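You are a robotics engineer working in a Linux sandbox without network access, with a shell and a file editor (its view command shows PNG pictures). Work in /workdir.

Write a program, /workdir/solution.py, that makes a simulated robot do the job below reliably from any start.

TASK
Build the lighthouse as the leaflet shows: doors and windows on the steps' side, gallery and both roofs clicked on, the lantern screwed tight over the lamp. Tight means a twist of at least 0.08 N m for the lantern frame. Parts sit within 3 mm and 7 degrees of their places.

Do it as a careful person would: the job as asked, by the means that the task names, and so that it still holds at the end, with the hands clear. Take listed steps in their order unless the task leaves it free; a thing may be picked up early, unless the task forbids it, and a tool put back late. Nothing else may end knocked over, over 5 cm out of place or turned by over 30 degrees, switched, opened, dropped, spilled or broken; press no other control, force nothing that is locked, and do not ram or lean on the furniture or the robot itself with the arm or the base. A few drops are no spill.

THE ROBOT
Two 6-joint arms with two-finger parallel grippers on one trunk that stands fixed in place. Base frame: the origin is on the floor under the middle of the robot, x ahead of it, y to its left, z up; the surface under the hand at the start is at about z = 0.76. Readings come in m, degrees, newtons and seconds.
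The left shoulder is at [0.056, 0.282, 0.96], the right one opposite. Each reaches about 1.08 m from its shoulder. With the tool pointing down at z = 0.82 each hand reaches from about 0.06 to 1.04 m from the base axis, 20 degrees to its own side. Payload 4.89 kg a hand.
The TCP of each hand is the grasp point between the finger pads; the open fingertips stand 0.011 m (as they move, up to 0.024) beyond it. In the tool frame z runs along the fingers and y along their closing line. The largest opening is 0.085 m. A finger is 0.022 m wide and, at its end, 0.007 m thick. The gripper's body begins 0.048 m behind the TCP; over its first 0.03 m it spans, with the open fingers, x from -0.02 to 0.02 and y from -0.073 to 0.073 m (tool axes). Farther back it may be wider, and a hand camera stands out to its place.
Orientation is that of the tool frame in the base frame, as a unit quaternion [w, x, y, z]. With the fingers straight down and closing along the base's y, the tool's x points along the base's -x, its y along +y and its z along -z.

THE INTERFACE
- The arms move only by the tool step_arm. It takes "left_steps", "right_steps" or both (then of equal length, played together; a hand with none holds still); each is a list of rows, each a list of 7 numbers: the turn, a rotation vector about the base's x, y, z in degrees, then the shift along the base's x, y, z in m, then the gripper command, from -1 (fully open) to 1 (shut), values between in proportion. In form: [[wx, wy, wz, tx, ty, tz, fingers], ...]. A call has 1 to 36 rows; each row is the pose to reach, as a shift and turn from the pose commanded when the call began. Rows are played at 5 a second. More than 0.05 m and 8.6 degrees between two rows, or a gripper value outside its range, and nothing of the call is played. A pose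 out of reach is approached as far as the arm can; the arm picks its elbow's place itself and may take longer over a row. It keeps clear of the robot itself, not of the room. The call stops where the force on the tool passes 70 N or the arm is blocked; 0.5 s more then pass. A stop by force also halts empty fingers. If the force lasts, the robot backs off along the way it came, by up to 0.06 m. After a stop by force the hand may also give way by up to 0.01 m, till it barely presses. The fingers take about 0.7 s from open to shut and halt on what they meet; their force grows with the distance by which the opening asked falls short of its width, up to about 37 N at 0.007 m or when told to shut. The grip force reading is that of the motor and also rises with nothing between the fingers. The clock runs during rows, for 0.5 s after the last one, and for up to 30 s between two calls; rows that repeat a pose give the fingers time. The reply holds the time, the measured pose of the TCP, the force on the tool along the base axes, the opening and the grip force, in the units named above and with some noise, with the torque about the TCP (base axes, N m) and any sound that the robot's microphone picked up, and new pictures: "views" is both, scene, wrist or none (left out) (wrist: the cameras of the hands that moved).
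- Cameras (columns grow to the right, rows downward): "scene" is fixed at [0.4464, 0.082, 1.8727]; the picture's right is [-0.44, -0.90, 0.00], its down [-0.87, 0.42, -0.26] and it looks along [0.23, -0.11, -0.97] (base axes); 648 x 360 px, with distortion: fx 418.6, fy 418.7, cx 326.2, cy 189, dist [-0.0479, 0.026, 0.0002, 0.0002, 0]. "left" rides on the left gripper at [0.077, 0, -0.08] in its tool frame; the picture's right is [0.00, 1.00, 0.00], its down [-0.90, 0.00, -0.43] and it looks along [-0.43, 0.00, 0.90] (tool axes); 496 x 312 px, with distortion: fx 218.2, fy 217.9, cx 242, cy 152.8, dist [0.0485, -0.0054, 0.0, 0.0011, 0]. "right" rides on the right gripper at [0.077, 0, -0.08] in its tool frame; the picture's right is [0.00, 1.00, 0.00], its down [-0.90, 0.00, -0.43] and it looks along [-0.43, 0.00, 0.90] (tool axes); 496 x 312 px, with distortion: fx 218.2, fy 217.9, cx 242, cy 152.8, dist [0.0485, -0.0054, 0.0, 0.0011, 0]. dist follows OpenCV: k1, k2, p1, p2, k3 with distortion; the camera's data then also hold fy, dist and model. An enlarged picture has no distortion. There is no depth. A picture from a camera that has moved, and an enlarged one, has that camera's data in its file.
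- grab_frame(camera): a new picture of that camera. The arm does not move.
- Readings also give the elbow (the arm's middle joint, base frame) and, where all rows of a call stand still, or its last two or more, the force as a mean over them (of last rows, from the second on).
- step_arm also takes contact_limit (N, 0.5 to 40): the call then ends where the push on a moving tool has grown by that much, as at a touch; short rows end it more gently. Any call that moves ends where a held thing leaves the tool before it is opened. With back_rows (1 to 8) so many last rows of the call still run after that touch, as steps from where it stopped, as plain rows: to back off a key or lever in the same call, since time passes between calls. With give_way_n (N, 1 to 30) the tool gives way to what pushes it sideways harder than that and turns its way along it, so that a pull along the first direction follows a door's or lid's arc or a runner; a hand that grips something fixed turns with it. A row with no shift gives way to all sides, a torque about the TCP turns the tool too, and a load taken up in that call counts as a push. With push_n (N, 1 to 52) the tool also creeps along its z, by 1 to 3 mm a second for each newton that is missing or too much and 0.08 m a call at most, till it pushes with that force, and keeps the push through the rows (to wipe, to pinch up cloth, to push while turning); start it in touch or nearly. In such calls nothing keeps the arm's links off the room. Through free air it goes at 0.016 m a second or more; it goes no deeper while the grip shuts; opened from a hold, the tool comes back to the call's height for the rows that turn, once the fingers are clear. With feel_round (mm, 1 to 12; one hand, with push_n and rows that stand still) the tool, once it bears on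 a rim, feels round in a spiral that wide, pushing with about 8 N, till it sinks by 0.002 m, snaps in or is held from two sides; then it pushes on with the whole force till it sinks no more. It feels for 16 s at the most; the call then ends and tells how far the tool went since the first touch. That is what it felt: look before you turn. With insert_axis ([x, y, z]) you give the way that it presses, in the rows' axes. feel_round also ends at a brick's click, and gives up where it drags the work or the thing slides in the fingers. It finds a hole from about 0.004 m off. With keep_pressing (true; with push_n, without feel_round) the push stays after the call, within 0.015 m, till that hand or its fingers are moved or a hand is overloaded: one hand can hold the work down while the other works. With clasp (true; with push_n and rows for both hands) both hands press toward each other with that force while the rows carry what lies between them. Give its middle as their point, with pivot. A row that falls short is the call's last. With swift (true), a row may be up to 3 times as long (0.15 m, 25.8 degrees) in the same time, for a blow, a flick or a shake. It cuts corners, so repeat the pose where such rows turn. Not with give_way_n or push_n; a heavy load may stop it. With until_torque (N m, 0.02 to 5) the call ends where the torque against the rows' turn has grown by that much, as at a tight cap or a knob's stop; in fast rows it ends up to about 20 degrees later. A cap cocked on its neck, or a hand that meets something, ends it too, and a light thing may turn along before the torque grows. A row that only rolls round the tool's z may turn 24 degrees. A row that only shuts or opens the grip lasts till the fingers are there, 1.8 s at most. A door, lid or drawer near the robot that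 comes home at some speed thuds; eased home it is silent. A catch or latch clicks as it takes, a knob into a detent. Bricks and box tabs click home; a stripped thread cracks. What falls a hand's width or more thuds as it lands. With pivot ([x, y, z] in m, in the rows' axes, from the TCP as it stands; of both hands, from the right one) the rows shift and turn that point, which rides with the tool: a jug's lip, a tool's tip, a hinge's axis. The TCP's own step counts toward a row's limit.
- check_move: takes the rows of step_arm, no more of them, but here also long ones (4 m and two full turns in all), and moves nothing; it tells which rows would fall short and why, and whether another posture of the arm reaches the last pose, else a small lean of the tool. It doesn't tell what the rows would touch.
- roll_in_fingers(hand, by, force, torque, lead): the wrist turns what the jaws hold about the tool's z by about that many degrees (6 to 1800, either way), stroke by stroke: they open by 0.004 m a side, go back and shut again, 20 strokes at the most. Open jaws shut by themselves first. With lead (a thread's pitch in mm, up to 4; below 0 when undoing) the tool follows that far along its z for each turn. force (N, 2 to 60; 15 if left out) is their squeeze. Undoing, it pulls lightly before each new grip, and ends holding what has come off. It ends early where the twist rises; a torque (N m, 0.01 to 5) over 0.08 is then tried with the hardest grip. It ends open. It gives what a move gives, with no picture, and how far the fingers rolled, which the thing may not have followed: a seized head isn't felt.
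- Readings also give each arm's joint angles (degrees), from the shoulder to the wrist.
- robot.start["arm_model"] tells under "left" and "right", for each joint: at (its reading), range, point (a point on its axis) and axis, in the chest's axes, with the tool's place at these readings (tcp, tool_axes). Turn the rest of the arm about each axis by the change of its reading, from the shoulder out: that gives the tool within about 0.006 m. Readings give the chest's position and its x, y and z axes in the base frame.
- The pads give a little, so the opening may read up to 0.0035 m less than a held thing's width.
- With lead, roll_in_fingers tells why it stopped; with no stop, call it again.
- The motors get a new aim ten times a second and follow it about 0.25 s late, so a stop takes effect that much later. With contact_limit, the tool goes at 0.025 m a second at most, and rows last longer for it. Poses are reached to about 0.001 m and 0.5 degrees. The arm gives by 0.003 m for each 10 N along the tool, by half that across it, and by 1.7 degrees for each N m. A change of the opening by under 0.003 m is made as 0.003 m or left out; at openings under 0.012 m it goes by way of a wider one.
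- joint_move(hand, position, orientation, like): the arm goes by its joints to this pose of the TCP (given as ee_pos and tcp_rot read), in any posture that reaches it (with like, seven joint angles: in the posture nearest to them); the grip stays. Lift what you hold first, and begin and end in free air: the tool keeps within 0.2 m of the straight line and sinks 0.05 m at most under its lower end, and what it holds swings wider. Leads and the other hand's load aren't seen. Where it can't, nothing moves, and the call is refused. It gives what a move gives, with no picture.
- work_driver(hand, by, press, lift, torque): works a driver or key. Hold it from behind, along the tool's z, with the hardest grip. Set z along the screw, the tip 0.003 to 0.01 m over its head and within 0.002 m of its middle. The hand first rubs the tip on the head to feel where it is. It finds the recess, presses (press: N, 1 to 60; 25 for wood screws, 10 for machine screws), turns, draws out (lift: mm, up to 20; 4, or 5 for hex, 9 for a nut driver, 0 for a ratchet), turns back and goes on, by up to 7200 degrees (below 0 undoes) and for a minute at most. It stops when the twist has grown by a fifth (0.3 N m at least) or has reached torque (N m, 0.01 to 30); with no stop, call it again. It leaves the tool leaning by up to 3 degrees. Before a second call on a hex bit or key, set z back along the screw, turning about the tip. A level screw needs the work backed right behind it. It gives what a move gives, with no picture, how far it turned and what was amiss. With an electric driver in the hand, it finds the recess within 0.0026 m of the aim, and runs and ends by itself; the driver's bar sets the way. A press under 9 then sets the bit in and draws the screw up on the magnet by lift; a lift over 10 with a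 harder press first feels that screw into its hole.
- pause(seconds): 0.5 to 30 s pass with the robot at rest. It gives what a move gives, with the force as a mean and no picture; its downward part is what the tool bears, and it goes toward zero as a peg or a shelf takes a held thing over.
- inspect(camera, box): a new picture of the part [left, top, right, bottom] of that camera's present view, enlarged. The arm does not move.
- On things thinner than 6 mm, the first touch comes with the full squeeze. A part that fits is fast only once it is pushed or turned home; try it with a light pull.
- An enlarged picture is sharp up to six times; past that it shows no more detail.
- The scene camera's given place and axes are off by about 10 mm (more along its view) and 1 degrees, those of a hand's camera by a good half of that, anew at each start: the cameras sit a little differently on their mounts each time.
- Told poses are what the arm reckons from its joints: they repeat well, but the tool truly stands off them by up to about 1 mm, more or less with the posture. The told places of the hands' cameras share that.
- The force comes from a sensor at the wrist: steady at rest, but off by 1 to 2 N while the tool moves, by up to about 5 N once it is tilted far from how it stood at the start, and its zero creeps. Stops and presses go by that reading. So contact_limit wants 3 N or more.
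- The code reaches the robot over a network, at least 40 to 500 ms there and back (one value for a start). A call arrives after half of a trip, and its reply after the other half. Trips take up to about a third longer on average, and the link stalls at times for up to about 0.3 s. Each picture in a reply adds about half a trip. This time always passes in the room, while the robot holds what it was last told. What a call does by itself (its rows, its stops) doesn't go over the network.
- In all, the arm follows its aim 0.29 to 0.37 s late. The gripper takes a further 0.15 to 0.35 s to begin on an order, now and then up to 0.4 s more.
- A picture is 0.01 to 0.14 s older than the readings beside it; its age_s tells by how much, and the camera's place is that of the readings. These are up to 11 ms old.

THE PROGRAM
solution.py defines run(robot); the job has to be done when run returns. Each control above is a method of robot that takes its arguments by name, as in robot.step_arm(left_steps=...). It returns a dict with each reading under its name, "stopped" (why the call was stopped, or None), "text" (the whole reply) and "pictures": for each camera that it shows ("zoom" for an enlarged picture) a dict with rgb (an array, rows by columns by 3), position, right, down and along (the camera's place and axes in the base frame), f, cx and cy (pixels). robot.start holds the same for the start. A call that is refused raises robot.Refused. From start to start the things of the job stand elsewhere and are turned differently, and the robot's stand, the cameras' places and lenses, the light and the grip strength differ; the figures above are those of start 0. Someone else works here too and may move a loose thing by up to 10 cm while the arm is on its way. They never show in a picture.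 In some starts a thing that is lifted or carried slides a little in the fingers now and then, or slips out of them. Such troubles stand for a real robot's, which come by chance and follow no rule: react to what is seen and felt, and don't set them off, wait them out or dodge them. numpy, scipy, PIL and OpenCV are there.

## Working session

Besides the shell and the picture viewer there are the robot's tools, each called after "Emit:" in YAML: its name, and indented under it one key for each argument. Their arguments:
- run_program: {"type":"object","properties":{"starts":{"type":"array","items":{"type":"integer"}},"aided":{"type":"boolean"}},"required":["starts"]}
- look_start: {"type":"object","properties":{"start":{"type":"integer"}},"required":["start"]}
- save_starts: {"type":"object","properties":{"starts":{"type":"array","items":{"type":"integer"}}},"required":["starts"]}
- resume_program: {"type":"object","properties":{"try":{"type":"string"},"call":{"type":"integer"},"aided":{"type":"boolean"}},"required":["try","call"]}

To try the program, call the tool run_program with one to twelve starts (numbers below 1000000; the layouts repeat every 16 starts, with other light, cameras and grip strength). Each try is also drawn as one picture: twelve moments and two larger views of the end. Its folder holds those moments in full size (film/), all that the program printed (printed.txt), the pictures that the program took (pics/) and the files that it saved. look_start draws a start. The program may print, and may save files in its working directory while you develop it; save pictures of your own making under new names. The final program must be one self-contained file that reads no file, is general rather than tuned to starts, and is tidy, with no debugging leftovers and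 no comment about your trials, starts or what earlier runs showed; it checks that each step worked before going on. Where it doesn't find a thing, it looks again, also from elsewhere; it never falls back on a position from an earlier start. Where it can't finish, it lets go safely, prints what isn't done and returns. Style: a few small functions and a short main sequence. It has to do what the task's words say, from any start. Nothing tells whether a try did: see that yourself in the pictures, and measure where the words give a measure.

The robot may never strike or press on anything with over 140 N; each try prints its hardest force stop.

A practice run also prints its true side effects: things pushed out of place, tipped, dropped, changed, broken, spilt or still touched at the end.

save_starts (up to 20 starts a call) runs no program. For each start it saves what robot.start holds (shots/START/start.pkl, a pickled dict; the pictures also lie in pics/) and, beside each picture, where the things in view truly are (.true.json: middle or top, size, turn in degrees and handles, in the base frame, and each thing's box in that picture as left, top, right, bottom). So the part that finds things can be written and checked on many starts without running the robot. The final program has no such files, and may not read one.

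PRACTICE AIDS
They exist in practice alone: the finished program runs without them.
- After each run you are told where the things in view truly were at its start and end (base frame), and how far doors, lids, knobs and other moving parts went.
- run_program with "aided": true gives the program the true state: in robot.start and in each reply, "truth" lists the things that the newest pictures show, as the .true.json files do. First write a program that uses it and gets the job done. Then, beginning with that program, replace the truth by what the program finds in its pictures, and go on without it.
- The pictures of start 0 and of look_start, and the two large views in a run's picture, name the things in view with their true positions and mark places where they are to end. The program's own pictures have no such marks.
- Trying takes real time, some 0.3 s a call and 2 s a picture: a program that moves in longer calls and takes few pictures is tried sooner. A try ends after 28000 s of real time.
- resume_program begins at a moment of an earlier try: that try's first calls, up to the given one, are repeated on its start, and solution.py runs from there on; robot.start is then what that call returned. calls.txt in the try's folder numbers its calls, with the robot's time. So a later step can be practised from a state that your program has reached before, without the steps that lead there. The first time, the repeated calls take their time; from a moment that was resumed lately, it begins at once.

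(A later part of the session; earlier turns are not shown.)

Emit:
run_program:
  starts: [16,17,21,22,23,29]
  aided: true

```text
start 16: the program ran to its end; ended at 1084 s after 484 calls; force stops 0; side effects: none; picture: runs/013_start16/film.png
truly, at the start (base frame, m): lighthouse rock middle [0.702, 0.063, 0.778], turned 33.0 degrees; brick plinth middle [0.74, 0.389, 0.79], turned -65.0 degrees; wide tower drum middle [0.735, 0.285, 0.801], turned -121.0 degrees; middle tower drum middle [0.638, 0.277, 0.801], turned -159.0 degrees; narrow tower drum middle [0.648, 0.496, 0.8], turned -102.0 degrees; little lamp middle [0.657, -0.347, 0.787], turned 44.0 degrees; cottage middle [0.735, -0.408, 0.788], turned 125.0 degrees; gallery middle [0.718, -0.148, 0.782], turned 119.0 degrees; lantern frame middle [0.812, -0.393, 0.787], turned -173.0 degrees; pointed lantern roof middle [0.734, -0.221, 0.787], turned 16.0 degrees; cottage roof middle [0.727, -0.32, 0.781], turned 157.0 degrees; lighthouse parts board middle [0.708, -0.285, 0.764], turned -88.0 degrees; lighthouse parts board middle [0.696, 0.363, 0.764], turned -91.0 degrees
truly, at the end (base frame, m): lighthouse rock middle [0.702, 0.063, 0.778], turned 33.0 degrees; brick plinth middle [0.667, 0.043, 0.805], turned 33.0 degrees; wide tower drum middle [0.667, 0.043, 0.846], turned 33.0 degrees; middle tower drum middle [0.667, 0.044, 0.898], turned 33.0 degrees; narrow tower drum middle [0.668, 0.044, 0.949], turned 33.0 degrees; little lamp middle [0.629, -0.254, 0.777], turned -98.0 degrees; cottage middle [0.739, 0.089, 0.803], turned 33.0 degrees; gallery middle [0.668, 0.044, 0.983], turned 140.0 degrees; lantern frame middle [0.812, -0.393, 0.787], turned -173.0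 degrees; pointed lantern roof middle [0.734, -0.221, 0.787], turned 16.0 degrees; cottage roof middle [0.739, 0.089, 0.827], turned -147.0 degrees; lighthouse parts board middle [0.696, 0.363, 0.764], turned -91.0 degrees; side plate middle [0.68, -0.69, 0.77], turned -90.0 degrees
The lamp: the lamp is not where it should be.
The lamp: it is not where it was seen.
The lamp: it has moved.
The lamp: it has moved.
The lamp: the lamp is not where it should be.
The lamp: it is not where it was seen.
Not done: lamp, lantern frame, pointed roof.

start 17: the program ran to its end; ended at 74 s after 33 calls; force stops 0; side effects: none; picture: runs/013_start17/film.png
truly, at the start (base frame, m): lighthouse rock middle [0.637, -0.028, 0.778], turned 178.0 degrees; brick plinth middle [0.672, 0.366, 0.79], turned 129.0 degrees; wide tower drum middle [0.628, 0.141, 0.801], turned 105.0 degrees; middle tower drum middle [0.565, 0.226, 0.801], turned 53.0 degrees; narrow tower drum middle [0.457, 0.317, 0.778], turned -76.0 degrees; little lamp middle [0.678, -0.196, 0.787], turned -52.0 degrees; cottage middle [0.63, -0.209, 0.788], turned -81.0 degrees; gallery middle [0.535, -0.139, 0.778], turned 92.0 degrees; lantern frame middle [0.595, -0.35, 0.787], turned 61.0 degrees; pointed lantern roof middle [0.643, -0.455, 0.787], turned 95.0 degrees; cottage roof middle [0.507, -0.408, 0.781], turned 115.0 degrees; lighthouse parts board middle [0.615, -0.305, 0.764], turned -90.0 degrees; lighthouse parts board middle [0.626, 0.27, 0.764], turned -95.0 degrees; striped menu card middle [0.827, -0.454, 0.799], turned -121.0 degrees; wrapped whale biscuit middle [0.904, -0.485, 0.831], turned -119.0 degrees; leaflet middle [0.88, -0.02, 0.893], turned -90.0 degrees
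truly, at the end (base frame, m): lighthouse rock middle [0.637, -0.028, 0.778], turned 178.0 degrees; brick plinth middle [0.672, 0.366, 0.79], turned 129.0 degrees; wide tower drum middle [0.628, 0.141, 0.801], turned 105.0 degrees; middle tower drum middle [0.565, 0.226, 0.801], turned 53.0 degrees; narrow tower drum middle [0.457, 0.317, 0.778], turned -76.0 degrees; little lamp middle [0.678, -0.196, 0.787], turned -52.0 degrees; cottage middle [0.63, -0.209, 0.788], turned -81.0 degrees; gallery middle [0.535, -0.139, 0.778], turned 92.0 degrees; lantern frame middle [0.595, -0.35, 0.787], turned 61.0 degrees; pointed lantern roof middle [0.643, -0.455, 0.787], turned 95.0 degrees; cottage roof middle [0.507, -0.408, 0.781], turned 115.0 degrees; lighthouse parts board middle [0.615, -0.305, 0.764], turned -90.0 degrees; lighthouse parts board middle [0.626, 0.27, 0.764], turned -95.0 degrees; side plate middle [0.58, 0.74, 0.77], turned -90.0 degrees; side plate middle [0.58, -0.74, 0.77], turned -90.0 degrees; wrapped whale biscuit middle [0.797, 0.547, 0.813], turned -54.0 degrees
Trying again: the left board is not to be seen.
Trying again: the left board is not to be seen.
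Gave up: the left board is not to be seen.
Not done: cottage, cottage roof, plinth, wide drum, middle drum, narrow drum, gallery, lamp, lantern frame, pointed roof.

start 21: the program ran to its end; ended at 1104 s after 491 calls; force stops 0; side effects: none; picture: runs/013_start21/film.png
truly, at the start (base frame, m): lighthouse rock middle [0.685, -0.013, 0.778], turned 92.0 degrees; brick plinth middle [0.669, 0.405, 0.79], turned 92.0 degrees; wide tower drum middle [0.683, 0.171, 0.801], turned -20.0 degrees; middle tower drum middle [0.593, 0.41, 0.801], turned -41.0 degrees; narrow tower drum middle [0.629, 0.316, 0.8], turned 171.0 degrees; little lamp middle [0.549, -0.2, 0.787], turned -180.0 degrees; cottage middle [0.751, -0.447, 0.788], turned -88.0 degrees; gallery middle [0.664, -0.22, 0.782], turned -162.0 degrees; lantern frame middle [0.748, -0.19, 0.787], turned 95.0 degrees; pointed lantern roof middle [0.744, -0.289, 0.787], turned 118.0 degrees; cottage roof middle [0.633, -0.414, 0.781], turned 112.0 degrees; lighthouse parts board middle [0.653, -0.311, 0.764], turned -88.0 degrees; striped menu card middle [0.877, -0.454, 0.799], turned -121.0 degrees; lighthouse parts board middle [0.643, 0.288, 0.764], turned -91.0 degrees; wrapped whale biscuit middle [0.954, -0.485, 0.831], turned -119.0 degrees; wrapped whale biscuit middle [0.954, -0.485, 0.813], turned -119.0 degrees
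truly, at the end (base frame, m): lighthouse rock middle [0.685, -0.013, 0.778], turned 92.0 degrees; brick plinth middle [0.686, -0.053, 0.805], turned 93.0 degrees; wide tower drum middle [0.686, -0.053, 0.846], turned 93.0 degrees; middle tower drum middle [0.686, -0.053, 0.898], turned 93.0 degrees; narrow tower drum middle [0.686, -0.053, 0.949], turned 93.0 degrees; little lamp middle [0.692, -0.062, 1.005], turned -149.0 degrees; cottage middle [0.683, 0.033, 0.803], turned 92.0 degrees; gallery middle [0.686, -0.053, 0.983], turned -58.0 degrees; lantern frame middle [0.748, -0.19, 0.787], turned 95.0 degrees; pointed lantern roof middle [0.744, -0.289, 0.787], turned 118.0 degrees; cottage roof middle [0.683, 0.033, 0.827], turned -89.0 degrees; lighthouse parts board middle [0.653, -0.311, 0.764], turned -88.0 degrees; lighthouse parts board middle [0.643, 0.288, 0.764], turned -91.0 degrees; side plate middle [0.63, -0.74, 0.77], turned -90.0 degrees
The plinth: the plinth is not where it should be.
The lamp: it does not sit as it should.
The lamp: the lamp is not where it should be.
The lamp: it is not where it was seen.
The lamp: it does not sit as it should.
Not done: lamp, lantern frame, pointed roof.

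start 22: the program ran to its end; ended at 1235 s after 539 calls; force stops 0; side effects: none; picture: runs/013_start22/film.png
truly, at the start (base frame, m): lighthouse rock middle [0.705, 0.14, 0.778], turned -158.0 degrees; brick plinth middle [0.749, 0.485, 0.79], turned -36.0 degrees; wide tower drum middle [0.675, 0.391, 0.801], turned -178.0 degrees; middle tower drum middle [0.751, 0.587, 0.801], turned -23.0 degrees; narrow tower drum middle [0.619, 0.248, 0.778], turned -8.0 degrees; little lamp middle [0.706, -0.3, 0.787], turned -63.0 degrees; cottage middle [0.586, -0.112, 0.786], turned 70.0 degrees; gallery middle [0.72, -0.032, 0.782], turned -167.0 degrees; lantern frame middle [0.802, -0.037, 0.787], turned -93.0 degrees; pointed lantern roof middle [0.802, -0.106, 0.787], turned -161.0 degrees; cottage roof middle [0.632, -0.252, 0.781], turned 173.0 degrees; lighthouse parts board middle [0.728, 0.447, 0.764], turned -94.0 degrees; lighthouse parts board middle [0.715, -0.155, 0.764], turned -90.0 degrees; striped menu card middle [0.944, 0.506, 0.802], turned -55.0 degrees
truly, at the end (base frame, m): lighthouse rock middle [0.705, 0.14, 0.778], turned -158.0 degrees; brick plinth middle [0.743, 0.153, 0.805], turned -158.0 degrees; wide tower drum middle [0.744, 0.153, 0.846], turned -157.0 degrees; middle tower drum middle [0.744, 0.153, 0.898], turned -157.0 degrees; narrow tower drum middle [0.744, 0.153, 0.949], turned -159.0 degrees; cottage middle [0.664, 0.121, 0.803], turned -158.0 degrees; gallery middle [0.744, 0.153, 0.983], turned 98.0 degrees; lantern frame middle [0.744, 0.153, 1.008], turned -78.0 degrees; pointed lantern roof middle [0.744, 0.153, 1.038], turned 178.0 degrees; cottage roof middle [0.664, 0.121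, 0.827], turned -158.0 degrees; leaflet middle [0.98, 0.13, 0.893], turned -90.0 degrees; side plate middle [0.68, -0.59, 0.77], turned -90.0 degrees; marshmallow pop middle [1.173, 0.142, 0.873], turned -90.0 degrees; lighthouse parts board middle [0.728, 0.447, 0.764], turned -94.0 degrees; marshmallow pop middle [1.173, 0.119, 0.874], turned -90.0 degrees; marshmallow pop middle [1.173, 0.165, 0.868], turned -91.0 degrees
The lamp: it does not sit as it should.
The pointed roof: it does not sit as it should.
The pointed roof: it did not click.
The pointed roof: it did not click.
The pointed roof: it did not click.
The pointed roof: it did not click.
The pointed roof: it did not click.
DEV ABORT

start 23: the program ran to its end; ended at 965 s after 421 calls; force stops 0; side effects: none; picture: runs/013_start23/film.png
truly, at the start (base frame, m): lighthouse rock middle [0.817, -0.048, 0.778], turned -93.0 degrees; brick plinth middle [0.788, 0.364, 0.79], turned 101.0 degrees; wide tower drum middle [0.783, 0.158, 0.801], turned -81.0 degrees; middle tower drum middle [0.686, 0.178, 0.801], turned -140.0 degrees; narrow tower drum middle [0.764, 0.273, 0.8], turned 61.0 degrees; little lamp middle [0.779, -0.308, 0.787], turned -155.0 degrees; cottage middle [0.632, -0.445, 0.787], turned -171.0 degrees; gallery middle [0.802, -0.222, 0.782], turned -139.0 degrees; lantern frame middle [0.837, -0.549, 0.776], turned -7.0 degrees; pointed lantern roof middle [0.643, -0.271, 0.787], turned 96.0 degrees; cottage roof middle [0.732, -0.406, 0.781], turned 166.0 degrees; lighthouse parts board middle [0.757, -0.36, 0.764], turned -88.0 degrees; lighthouse parts board middle [0.738, 0.286, 0.764], turned -90.0 degrees
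truly, at the end (base frame, m): lighthouse rock middle [0.817, -0.048, 0.778], turned -93.0 degrees; brick plinth middle [0.821, -0.008, 0.805], turned -93.0 degrees; wide tower drum middle [0.821, -0.009, 0.846], turned -93.0 degrees; middle tower drum middle [0.821, -0.009, 0.898], turned -93.0 degrees; narrow tower drum middle [0.821, -0.009, 0.949], turned -93.0 degrees; little lamp middle [0.73, -0.02, 0.768], turned 74.0 degrees; cottage middle [0.817, -0.092, 0.803], turned -93.0 degrees; gallery middle [0.821, -0.009, 0.983], turned -141.0 degrees; lantern frame middle [0.837, -0.549, 0.776], turned -7.0 degrees; pointed lantern roof middle [0.643, -0.271, 0.787], turned 96.0 degrees; cottage roof middle [0.817, -0.092, 0.827], turned 87.0 degrees
The middle drum: it slipped out of the fingers.
The narrow drum: it slipped out of the fingers.
The lamp: a move was refused: row 1 steps farther than a row can; nothing moved.
The lamp: it has moved.
The lamp: it has moved.
The lamp: it has moved.
The lamp: the lamp is not where it should be.
DEV ABORT

start 29: the program ran to its end; ended at 786 s after 313 calls; force stops 0; side effects: none; picture: runs/013_start29/film.png
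truly, at the start (base frame, m): lighthouse rock middle [0.646, 0.005, 0.778], turned -62.0 degrees; brick plinth middle [0.574, 0.44, 0.79], turned -1.0 degrees; wide tower drum middle [0.651, 0.171, 0.801], turned -91.0 degrees; middle tower drum middle [0.562, 0.367, 0.801], turned 3.0 degrees; narrow tower drum middle [0.673, 0.313, 0.8], turned 146.0 degrees; little lamp middle [0.812, -0.279, 0.768], turned -90.0 degrees; cottage middle [0.704, -0.441, 0.788], turned 31.0 degrees; gallery middle [0.679, -0.183, 0.782], turned -173.0 degrees; lantern frame middle [0.724, -0.248, 0.787], turned -153.0 degrees; pointed lantern roof middle [0.757, -0.178, 0.787], turned 41.0 degrees; cottage roof middle [0.549, -0.368, 0.781], turned -99.0 degrees; lighthouse parts board middle [0.665, -0.305, 0.764], turned -90.0 degrees; lighthouse parts board middle [0.652, 0.309, 0.764], turned -88.0 degrees; striped menu card middle [0.877, -0.454, 0.799], turned -121.0 degrees; wrapped lifebuoy biscuit middle [0.894, -0.587, 0.831], turned -119.0 degrees; wrapped lifebuoy biscuit middle [0.895, -0.586, 0.813], turned -122.0 degrees
truly, at the end (base frame, m): lighthouse rock middle [0.646, 0.005, 0.778], turned -62.0 degrees; brick plinth middle [0.628, 0.042, 0.805], turned -63.0 degrees; wide tower drum middle [0.629, 0.042, 0.846], turned -62.0 degrees; middle tower drum middle [0.628, 0.042, 0.898], turned -62.0 degrees; narrow tower drum middle [0.629, 0.042, 0.949], turned -62.0 degrees; little lamp middle [0.812, -0.279, 0.768], turned -90.0 degrees; cottage middle [0.669, -0.034, 0.803], turned -62.0 degrees; gallery middle [0.629, 0.042, 0.983], turned -133.0 degrees; lantern frame middle [0.724, -0.248, 0.787], turned -153.0 degrees; pointed lantern roof middle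 [0.757, -0.178, 0.787], turned 41.0 degrees; cottage roof middle [0.669, -0.034, 0.827], turned -62.0 degrees; lighthouse parts board middle [0.665, -0.305, 0.764], turned -90.0 degrees; lighthouse parts board middle [0.652, 0.309, 0.764], turned -88.0 degrees; side plate middle [0.63, 0.74, 0.77], turned -90.0 degrees
Trying again: the left board is not to be seen.
Trying again: the left board is not to be seen.
The cottage: it is not where it was seen.
The narrow drum: it is not where it was seen.
The lamp: it has moved.
The lamp: it has moved.
The lamp: it has moved.
DEV ABORT
```

```bash
cd /workdir && cut -c1-200 runs/013_start22/trace.txt
```

```text
  #14 calibrate left [706.3 137.8 759.9] yaw -157.3 tilt 0.0 mount [-3.23  1.79 -0.19] [-1.19  0.11 -0.01] [0.33 0.54]
  #20 find_board [727.9 446.6 759.9] yaw 176.3 tilt 0.0
  #34 calibrate right [705.8 137.6 760.6] yaw -157.1 tilt 0.0 mount [-0.37  0.15  1.18] [-0.51  0.67 -0.1 ] [0.53 0.37]
  #40 find_board [ 714.4 -155.5  760.6] yaw -179.6 tilt 0.0
  #40 assign plinth:0.44[75 49]/2 wide d:0.44[68 39]/1 middle:0.37[75 59]/2 narrow:0.44[62 28]/95 cottag:0.47[ 59 -11]/15 cottag:0.77[ 63 -25]/1 galler:0.32[72 -3]/6 lamp:0.36[ 71 -30]/4 lanter:0.49[8
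  #46 examine cottage [ 591.9 -112.9  768.6] yaw 71.0 tilt 16.3 lead/ev [51.34  0.5   0.61  0.54]
  #49 measure cottag d [ 0.46 -0.37 -0.3 ] [ 0.04 -0.06 -0.06] 0.82
  #51 grasp w 56.0 [ -0.37 -16.64 -20.03] off [-0.56 -0.28  0.27]
  #55 measure cottag d [ 0.4  -1.18 -1.9 ] [0.33 0.14 0.2 ] 0.77
  #56 measure rock d [ 0.28  0.79 -0.  ] [-0. -0. -0.] 0.56
  #60 line_up [-0.12  0.67  0.36] [-0.24  0.24  0.13]
  #61 touch_down [-0.48  0.34  0.37] F [0.0, -0.1, 0.5]
  #64 measure cottag d [ 0.06 -0.28 -0.59] [ 0.56  0.05 -0.14] 0.83
  #70 examine cottage roof [ 632.  -252.7  769.6] yaw -7.0 tilt 0.3 lead/ev [ inf 0.78 0.82 0.78]
  #73 measure cottag d [-0.33  0.14  0.5 ] [ 0.33  0.18 -0.22] 0.94
  #75 grasp w 62.0 [  0.01   0.16 -96.89] off [-0.25  0.13  0.07]
  #78 measure cottag d [-0.67  0.13 -4.7 ] [-0.99  1.46  0.55] 0.82
  #79 measure cottag d [-0.58 -0.44 -0.  ] [-0.  0.  0.] 0.61
  #83 line_up [-0.91 -0.11 -0.63] [ 0.04  0.15 -0.03]
  #84 touch_down [-0.71  0.09  6.97] F [0.5, -0.3, 0.2]
  #85 press 6 [0.06 0.51 1.77] F [-0.7, -0.7, 5.6] 
  #86 press 18 [0.09 0.65 1.27] F [-1.1, -0.9, 17.5] 
  #87 press 28 [-0.18  0.73 -7.13] F [-1.5, -1.2, 22.5]  snap
  #90 measure cottag d [-0.02 -0.39  7.93] [-0.47  0.41 -0.05] 0.86
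  #98 examine plinth [749.6 484.3 768.9] yaw -35.7 tilt 0.1 lead/ev [59.63  0.54  0.54  0.63]
  #101 measure plinth d [-0.01 -0.07 -0.05] [0.13 0.07 0.04] 0.83
  #103 grasp w 56.5 [  0.22   0.29 144.11] off [-0.26  0.03  0.57]
  #106 measure plinth d [1.6  0.47 0.39] [0.   0.29 0.24] 0.86
  #107 measure rock d [ 0.34 -0.9  -0.  ] [-0.  0. -0.] 0.58
  #111 line_up [-0.16 -0.18 -0.7 ] [-0.16 -0.06 -0.04]
  #112 touch_down [ 0.34  0.42 -0.3 ] F [-0.1, -0.5, 0.5]
  #115 measure plinth d [-0.09 -0.26 -0.43] [ 0.28 -0.02  0.07] 0.79
  #121 examine wide drum [675.9 390.2 768.7] yaw -178.1 tilt 0.1 lead/ev [71.35  0.48  0.54  0.49]
  #124 measure wide d d [-0.41  0.06  0.08] [-0.02  0.1   0.44] 0.67
  #126 grasp w 49.5 [  0.17   0.19 -28.24] off [ 0.2  -0.07 -0.2 ]
  #129 measure wide d d [-0.15 -0.13  0.34] [0.06 0.15 0.51] 0.65
  #130 measure plinth d [-0.12 -0.49 -0.  ] [ 0. -0. -0.] 0.53
  #134 line_up [-0.06  0.11 -0.14] [-0.35  0.13 -0.06]
  #135 touch_down [ 0.14  0.51 -0.54] F [-0.6, -0.7, 0.8]
  #138 measure wide d d [0.48 0.07 0.22] [ 0.38 -0.18  0.48] 0.57
  #145 examine middle drum [751.7 586.6 768.7] yaw -23.5 tilt 0.2 lead/ev [57.31  0.48  0.44  0.55]
  #149 measure middle d [ 0.16 -0.4   0.63] [-0.08 -0.05  0.47] 0.59
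  #151 grasp w 43.5 [  0.16   0.03 111.51] off [ 0.15  0.42 -0.13]
  #154 measure middle d [ 0.68 -0.8   0.22] [0.16 0.47 0.3 ] 0.59
  #155 measure wide d d [-0.5   0.05 -0.  ] [-0. -0. -0.] 0.54
  #159 line_up [-0.31 -1.03 -0.71] [ 0.09 -0.01 -0.06]
  #160 touch_down [ 0.29 -0.93 -0.41] F [-0.4, -0.5, 1.3]
  #163 measure middle d [0.11 0.06 0.  ] [-0.23 -0.07  0.18] 0.68
  #169 examine narrow drum [621.7 278.4 779.6] yaw -8.4 tilt 93.6 lead/ev [125.05   0.62   0.59   0.58]
  #173 measure narrow d [-0.36 -0.53  1.04] [-0.24  0.04  0.2 ] 0.79
  #175 grasp w 36.7 [ 41.65 -15.77 -89.47] off [ 0.53  0.42 -0.45]
  #179 measure narrow d [-0.13 -0.6  -0.77] [-0.04  0.12  1.05] 0.62
  #181 touch_down [0.38 0.31 0.07] F [-1.5, -1.3, 1.7]
  #190 examine narrow drum [658.9 357.  768.5] yaw 125.2 tilt 0.2 lead/ev [75.48  0.45  0.55  0.49]
  #193 measure narrow d [-0.19 -0.05  0.06] [0.14 0.22 0.74] 0.70
  #195 grasp w 37.2 [ 0.23 -0.02 -9.76] off [ 0.02 -0.48 -0.14]
  #198 measure narrow d [ 0.43 -0.54  0.5 ] [-0.3   0.21  0.28] 0.51
  #199 measure middle d [ 0.23 -0.25  0.  ] [-0.  0. -0.] 0.64
  #203 line_up [ 0.56 -0.62  0.09] [-0.06  0.01 -0.15]
  #204 touch_down [ 0.26 -0.12 -0.51] F [-0.5, -0.1, 1.0]
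  #207 measure narrow d [-0.43 -0.75  0.38] [-0.41  0.09 -1.41] 0.66
  #215 examine gallery [720.2 -32.7 769.7] yaw -131.9 tilt 0.1 lead/ev [ inf 0.34 0.53 0.53]
  #218 measure galler d [ 0.33 -0.17  0.04] [-0.12 -0.2   0.18] 0.80
  #220 grasp w 54.8 [  3.16  15.73 -12.05] off [-0.1  -0.41 -0.06]
  #223 measure galler d [ 0.2  -0.71 -0.45] [-0.47  0.   -0.12] 0.70
  #224 measure narrow d [-0.96  0.69  0.  ] [0. 0. 0.] 0.80
  #228 line_up [0.38 0.1  0.52] [ 0.07 -0.05 -0.03]
  #229 touch_down [ 0.08 -0.5   1.22] F [0.4, -0.1, 0.5]
  #230 press 6 [ 0.01 -0.76  0.92] F [0.3, -0.3, 5.1] 
  #231 press 18 [ 0.15 -0.62 -0.46] F [-0.8, -0.6, 16.9]  snap
  #234 measure galler d [1.1  0.63 0.47] [-0.59 -0.21 -0.07] 0.75
  #240 examine lamp [ 706.1 -300.6  770.3] yaw 136.5 tilt 0.3 lead/ev [ inf 0.51 0.57 0.41]
  #243 measure lamp d [-0.12  3.55 -2.39] [6.84 0.88 0.2 ] 0.66
  #245 grasp w 15.5 [-14.98  -4.89 106.58] off [ 0.08 -0.19  0.27]
  #248 measure lamp d [-0.94 -1.26 -3.92] [-0.64 -1.51 -0.01] 0.54
  #249 measure galler d [-0.31  0.46  0.  ] [-0.  0. -0.] 0.71
  #253 line_up [-0.16  0.08 -0.49] [ 0.08 -0.04  0.08]
  #254 touch_down [-0.16  0.08 -3.19] F [0.6, 0.6, 1.7]
  #257 measure lamp d [ 1.    0.28 16.37] [-2.32  5.4   0.3 ] 0.69
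The lamp: it does not sit as it should.
  #266 examine lamp [745.2 153.2 982.9] yaw -122.6 tilt 0.3 lead/ev [ inf 0.39 0.34 0.4 ]
  #273 examine lantern frame [802.2 -37.7 770.2] yaw -93.2 tilt 0.1 lead/ev [ inf 0.65 0.65 0.69]
  #276 measure lanter d [-0.3  -0.02 -0.64] [-0.21  0.07  0.02] 0.87
  #278 grasp w 32.5 [  10.54  -12.23 -138.48] off [ 0.64 -0.29  0.2 ]
  #281 measure lanter d [ 0.43 -0.37  0.22] [ 0.15 -0.1   0.02] 0.86
  #282 measure galler d [-0.18 -0.2  -0.  ] [ 0. -0. -0.] 0.71
  #286 line_up [ 0.69  0.48 -0.09] [-0.29  0.25 -0.39]
  #287 touch_down [0.69 0.38 5.61] F [0.6, -0.1, 1.0]
  #288 press 6 [0.7  0.37 5.43] F [0.5, -0.5, 6.9] 
  #290 swing 15 z 992.6 M [0.03, 0.03, -0.03] F [0.2, -0.3, 0.0] 
  #292 swing -50 z 995.6 M [0.0, 0.19, 0.04] F [0.6, -1.0, 3.0] 
  #294 swing 50 z 994.2 M [-0.03, 0.08, 0.0] F [0.6, 0.2, 0.0] 
  #296 swing -50 z 995.3 M [0.02, 0.13, 0.04] F [1.6, 0.4, 4.3] 
  #298 swing 50 z 993.4 M [0.09, 0.02, -0.03] F [0.2, -0.5, -0.9] 
  #300 swing -50 z 995.4 M [-0.15, 0.12, 0.02] F [0.6, 0.8, 4.6] 
  #302 swing 50 z 995.7 M [-0.09, 0.14, -0.04] F [-0.3, 0.8, 4.1] 
  #304 swing -50 z 995.0 M [-0.1, -0.06, 0.02] F [1.9, 0.1, 3.3] 
  #306 swing 50 z 993.5 M [-0.02, 0.02, -0.07] F [0.0, 0.3, 1.8] 
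  #308 swing -50 z 994.3 M [-0.05, 0.15, 0.04] F [0.9, 0.5, 3.5] 
  #310 swing 50 z 992.6 M [0.0, 0.06, -0.02] F [0.6, 0.8, 2.5] 
  #312 swing -50 z 994.2 M [-0.1, 0.18, 0.04] F [1.9, 0.6, 4.2] 
  #314 swing 50 z 993.9 M [-0.01, 0.07, -0.06] F [-0.2, 0.9, 3.9] 
  #316 swing -50 z 994.0 M [-0.09, 0.22, 0.03] F [1.1, 1.0, 3.9] 
  #318 swing 50 z 991.9 M [0.01, 0.02, -0.05] F [0.3, 0.3, 0.0] 
  #320 swing -50 z 993.7 M [-0.12, 0.16, 0.01] F [1.5, 0.6, 3.8] 
  #322 swing 50 z 992.1 M [-0.12, 0.03, -0.04] F [0.2, 0.9, 2.9] 
  #324 swing -50 z 993.4 M [-0.14, 0.09, 0.03] F [1.3, 0.5, 3.1] 
  #326 swing 45 z 992.1 M [0.07, 0.1, -0.01] F [0.5, -0.2, 2.0] 
  #328 swing -45 z 993.1 M [-0.14, 0.18, 0.02] F [0.5, -0.1, 3.9] 
  #330 swing 45 z 991.4 M [-0.03, 0.07, -0.04] F [0.5, 0.7, 0.4] 
  #332 swing -45 z 993.1 M [-0.1, 0.11, 0.0] F [0.9, 0.6, 3.2] 
  #334 swing 45 z 990.5 M [-0.05, 0.01, -0.02] F [0.1, 0.7, 0.7] 
  #336 swing -45 z 992.8 M [-0.07, 0.18, 0.02] F [1.4, 0.6, 3.7] 
  #338 swing 45 z 990.5 M [0.06, 0.12, -0.04] F [0.6, 0.0, 1.3] 
  #340 swing -45 z 992.6 M [-0.1, 0.17, 0.0] F [0.4, 0.7, 5.3] 
  #342 swing 45 z 993.9 M [-0.06, 0.25, -0.04] F [-0.3, 1.2, 7.1] 
  #344 swing -50 z 992.4 M [-0.09, 0.03, 0.02] F [0.9, 0.3, 4.3] 
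  #346 swing 50 z 991.7 M [0.08, -0.07, -0.11] F [0.0, -0.2, 3.8] 
  #348 swing -50 z 992.2 M [-0.06, 0.07, 0.03] F [1.1, 0.1, 4.4] 
  #350 swing 50 z 990.8 M [0.01, 0.14, 0.0] F [0.8, 0.2, 1.2] 
  #352 swing -50 z 992.1 M [-0.05, 0.12, 0.02] F [0.8, 0.3, 2.8] 
  #354 swing 50 z 989.3 M [-0.03, 0.0, -0.04] F [0.0, 0.3, 0.3] 
  #356 swing -50 z 991.8 M [-0.05, 0.16, 0.01] F [0.8, 0.7, 3.7] 
  #358 swing 50 z 990.1 M [-0.02, -0.06, -0.06] F [-0.3, 0.5, 1.5] 
  #360 swing -50 z 991.4 M [-0.1, 0.18, 0.02] F [1.6, 1.0, 3.6] 
  #362 swing 50 z 989.4 M [-0.07, -0.09, -0.05] F [-0.2, 1.1, 0.1] 
  #364 swing -50 z 991.0 M [-0.09, 0.12, 0.05] F [1.2, 0.1, 5.1] 
  #366 swing 50 z 990.0 M [0.0, 0.0, -0.06] F [-0.6, 0.0, 2.1] 
  #368 swing -50 z 991.1 M [0.09, 0.24, 0.05] F [-0.3, 1.5, 4.1] 
  #370 swing 50 z 992.7 M [0.04, 0.06, -0.06] F [-1.4, 0.2, 6.3] 
  #372 swing -50 z 991.1 M [0.01, 0.09, 0.04] F [0.7, 0.2, 3.8] 
  #374 swing 50 z 990.4 M [0.01, 0.02, -0.03] F [-0.6, 0.1, 2.8] 
  #376 swing -50 z 990.6 M [0.04, 0.13, 0.04] F [0.7, 0.8, 4.3] 
  #378 swing 50 z 989.2 M [0.02, 0.06, -0.04] F [0.3, 0.3, 2.1] 
  #380 swing -50 z 990.8 M [-0.11, 0.09, 0.02] F [0.9, 0.3, 3.6] 
  #382 swing 50 z 988.7 M [-0.05, -0.02, -0.03] F [0.0, 0.5, 0.3] 
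  #384 swing -50 z 990.4 M [-0.15, 0.1, 0.01] F [1.4, 0.9, 4.2] 
  #386 swing 50 z 989.3 M [-0.07, -0.03, -0.03] F [-0.5, 0.8, 1.8] 
  #388 swing -50 z 990.3 M [0.17, 0.29, 0.05] F [0.3, 0.8, 3.8] 
  #390 swing 50 z 991.3 M [-0.05, 0.14, -0.03] F [-0.9, 1.1, 6.0] 
  #392 swing -50 z 990.3 M [-0.02, 0.17, 0.05] F [1.3, 0.9, 3.4] 
  #394 swing 50 z 987.9 M [0.03, -0.01, -0.04] F [-0.2, 0.0, 0.8] 
  #396 swing -50 z 990.3 M [-0.13, 0.16, 0.02] F [-0.2, -0.1, 3.6] 
  #398 swing 50 z 990.5 M [0.01, 0.06, -0.04] F [-0.5, 0.4, 4.1] 
  #400 swing -50 z 990.0 M [0.16, 0.12, 0.09] F [-0.3, 1.8, 4.6] 
  #402 swing 50 z 991.2 M [0.05, 0.08, -0.05] F [-1.2, 0.1, 5.6] 
  #404 swing -50 z 990.6 M [-0.01, 0.02, 0.01] F [0.0, 0.3, 0.1] stopped in row 3 (right hand): the torque grew by the amount asked; the commanded pose is 
  #405 swing -40 z 990.7 M [0.05, 0.12, 0.09] F [0.8, 0.9, 0.9] stopped in row 5 (right hand): the torque grew by the amount asked; the commanded pose is 
  #408 measure lanter d [-2.17 -0.68  1.29] [-0.48 -0.69 -0.08] 0.87
  #411 measure galler d [-1.12  1.07  0.15] [-0.  0.  0.] 0.65
  #412 measure wide d d [ 0.23 -1.3   0.  ] [-0.    0.   -5.52] 0.61
  #413 measure middle d [-0.72 -0.2   0.  ] [-0.    0.   -8.73] 0.59
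  #414 measure narrow d [ 0.2  -0.31 -0.  ] [-0.   -0.   -9.38] 0.59
  #414 twists [ -5.1   -8.61 -10.95]
  #417 measure galler d [-2.4  -2.75 -1.72] [-6.47  3.02  0.43] 0.73
  #419 grasp w 54.5 [ 15.84  -1.97 -97.2 ] off [-0.29  0.65 -0.11]
  #420 swing 20 z 970.6 M [0.08, -0.08, -0.06] F [-0.4, -0.3, 0.6] 
  #421 swing -11 z 970.6 M [0.07, 0.03, -0.01] F [0.1, -0.6, -0.5] 
  #425 measure galler d [-1.31  0.96  0.35] [-0. -0.  0.] 0.66
  #426 measure wide d d [ 0.37 -0.78  0.  ] [-0.   -0.    7.47] 0.55
  #427 measure middle d [ 0.12 -0.43 -0.  ] [-0.    0.   10.47] 0.50
  #428 measure narrow d [ 0.4   0.16 -0.  ] [-0.   -0.    9.15] 0.61
  #428 twists [ 2.36  1.86 -1.8 ]
  #435 examine pointed roof [ 802.2 -106.7  769.7] yaw -67.3 tilt 0.1 lead/ev [ inf 0.6  0.61 0.6 ]
  #439 measure pointe d [-0.13 -0.06 -0.27] [-0.14 -0.37  0.  ] 0.75
  #441 grasp w 40.0 [ 15.97   2.27 -81.89] off [-0.2  -0.09 -0.01]
  #444 measure pointe d [0.42 0.3  0.08] [ 0.25 -0.08 -0.44] 0.67
  #445 measure lanter d [ 0.02  0.   -0.  ] [ 0. -0. -0.] 0.77
  #449 line_up [ 0.31  0.38 -0.73] [-0.06 -0.09 -0.29]
  #450 touch_down [-0.49 -0.02  0.57] F [0.5, -0.1, 0.8]
  #451 press 18 [ 0.03 -0.42 -0.96] F [0.6, -0.4, 18.4]  snap
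  #454 measure pointe d [ 1.15  7.67 16.33] [ 7.12 -0.65 -0.27] 0.64
The pointed roof: it does not sit as it should.
  #463 examine pointed roof [ 743.8  152.7 1019.8] yaw 92.5 tilt 0.5 lead/ev [ inf 0.39 0.52 0.42]
  #466 measure pointe d [-0.24 -0.07  0.88] [-0.21 -0.56  0.  ] 0.86
  #468 grasp w 40.8 [0.1  0.46 2.75] off [-0.35  0.45  0.33]
  #469 press 18 [ 1.69  0.28 -2.14] F [-0.3, 0.4, 18.0] 
  #470 press 28 [ 2.54  0.03 -5.34] F [-0.8, -0.3, 24.2] 
  #471 press 40 [  2.54   0.73 -23.54] F [-1.0, 0.1, 27.5] 
The pointed roof: it did not click.
  #479 examine pointed roof [ 744.1  152.7 1020. ] yaw -70.2 tilt 0.3 lead/ev [ inf 0.42 0.47 0.37]
  #482 measure pointe d [-0.34  0.48  0.88] [ 0.03 -0.08 -0.47] 0.87
  #484 grasp w 40.5 [ -0.06   0.51 -40.24] off [-0.17  0.4   0.05]
  #485 press 18 [ 1.92  0.32 -2.26] F [-0.8, -0.9, 18.3] 
  #486 press 28 [  2.19   0.55 -10.36] F [-0.9, -0.9, 23.8] 
  #487 press 40 [  2.99   0.   -23.86] F [-2.2, -1.2, 39.3] 
The pointed roof: it did not click.
  #495 examine pointed roof [ 744.2  153.1 1020.1] yaw -50.6 tilt 0.5 lead/ev [ inf 0.36 0.48 0.4 ]
  #498 measure pointe d [-0.19 -0.12  0.85] [-0.22 -0.14  0.  ] 0.86
  #500 grasp w 40.5 [ 0.02  0.34 -5.84] off [ 0.04 -0.52 -0.49]
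  #501 press 18 [ 2.07  0.09 -2.02] F [-1.2, -0.1, 18.6] 
  #502 press 28 [  2.16  -0.26 -13.02] F [-0.7, -0.5, 20.1] 
  #503 press 40 [  2.66  -0.26 -23.22] F [-1.4, -0.4, 39.5] 
The pointed roof: it did not click.
  #511 examine pointed roof [ 744.5  152.8 1020.1] yaw 105.3 tilt 0.3 lead/ev [ inf 0.4  0.46 0.4 ]
  #515 measure pointe d [-0.24 -0.46  0.81] [-0.26 -0.3   0.12] 0.86
  #517 grasp w 40.8 [ 0.44  0.12 30.6 ] off [0.09 0.23 0.44]
  #518 press 18 [ 2.07 -0.32 -2.15] F [-1.1, -0.4, 18.7] 
  #519 press 28 [ 1.94 -0.4  -8.66] F [-0.8, -0.2, 24.9] 
  #520 press 40 [  2.43  -0.15 -23.46] F [-1.4, 0.4, 28.8] 
The pointed roof: it did not click.
  #528 examine pointed roof [ 744.7  152.5 1020.2] yaw 64.0 tilt 0.4 lead/ev [ inf 0.38 0.48 0.36]
  #531 measure pointe d [-0.3   0.3   0.82] [-0.16 -0.46 -0.  ] 0.88
  #533 grasp w 40.8 [  0.16   0.43 -40.96] off [ 0.88 -0.4   0.03]
  #534 press 18 [ 2.63 -0.45 -1.95] F [-1.1, -0.5, 18.7] 
  #535 press 28 [ 2.26  0.31 -5.35] F [-1.3, -0.6, 25.1] 
  #536 press 40 [  2.52  -0.48 -23.35] F [-1.9, -1.3, 26.4] 
The pointed roof: it did not click.
DEV ABORT
```

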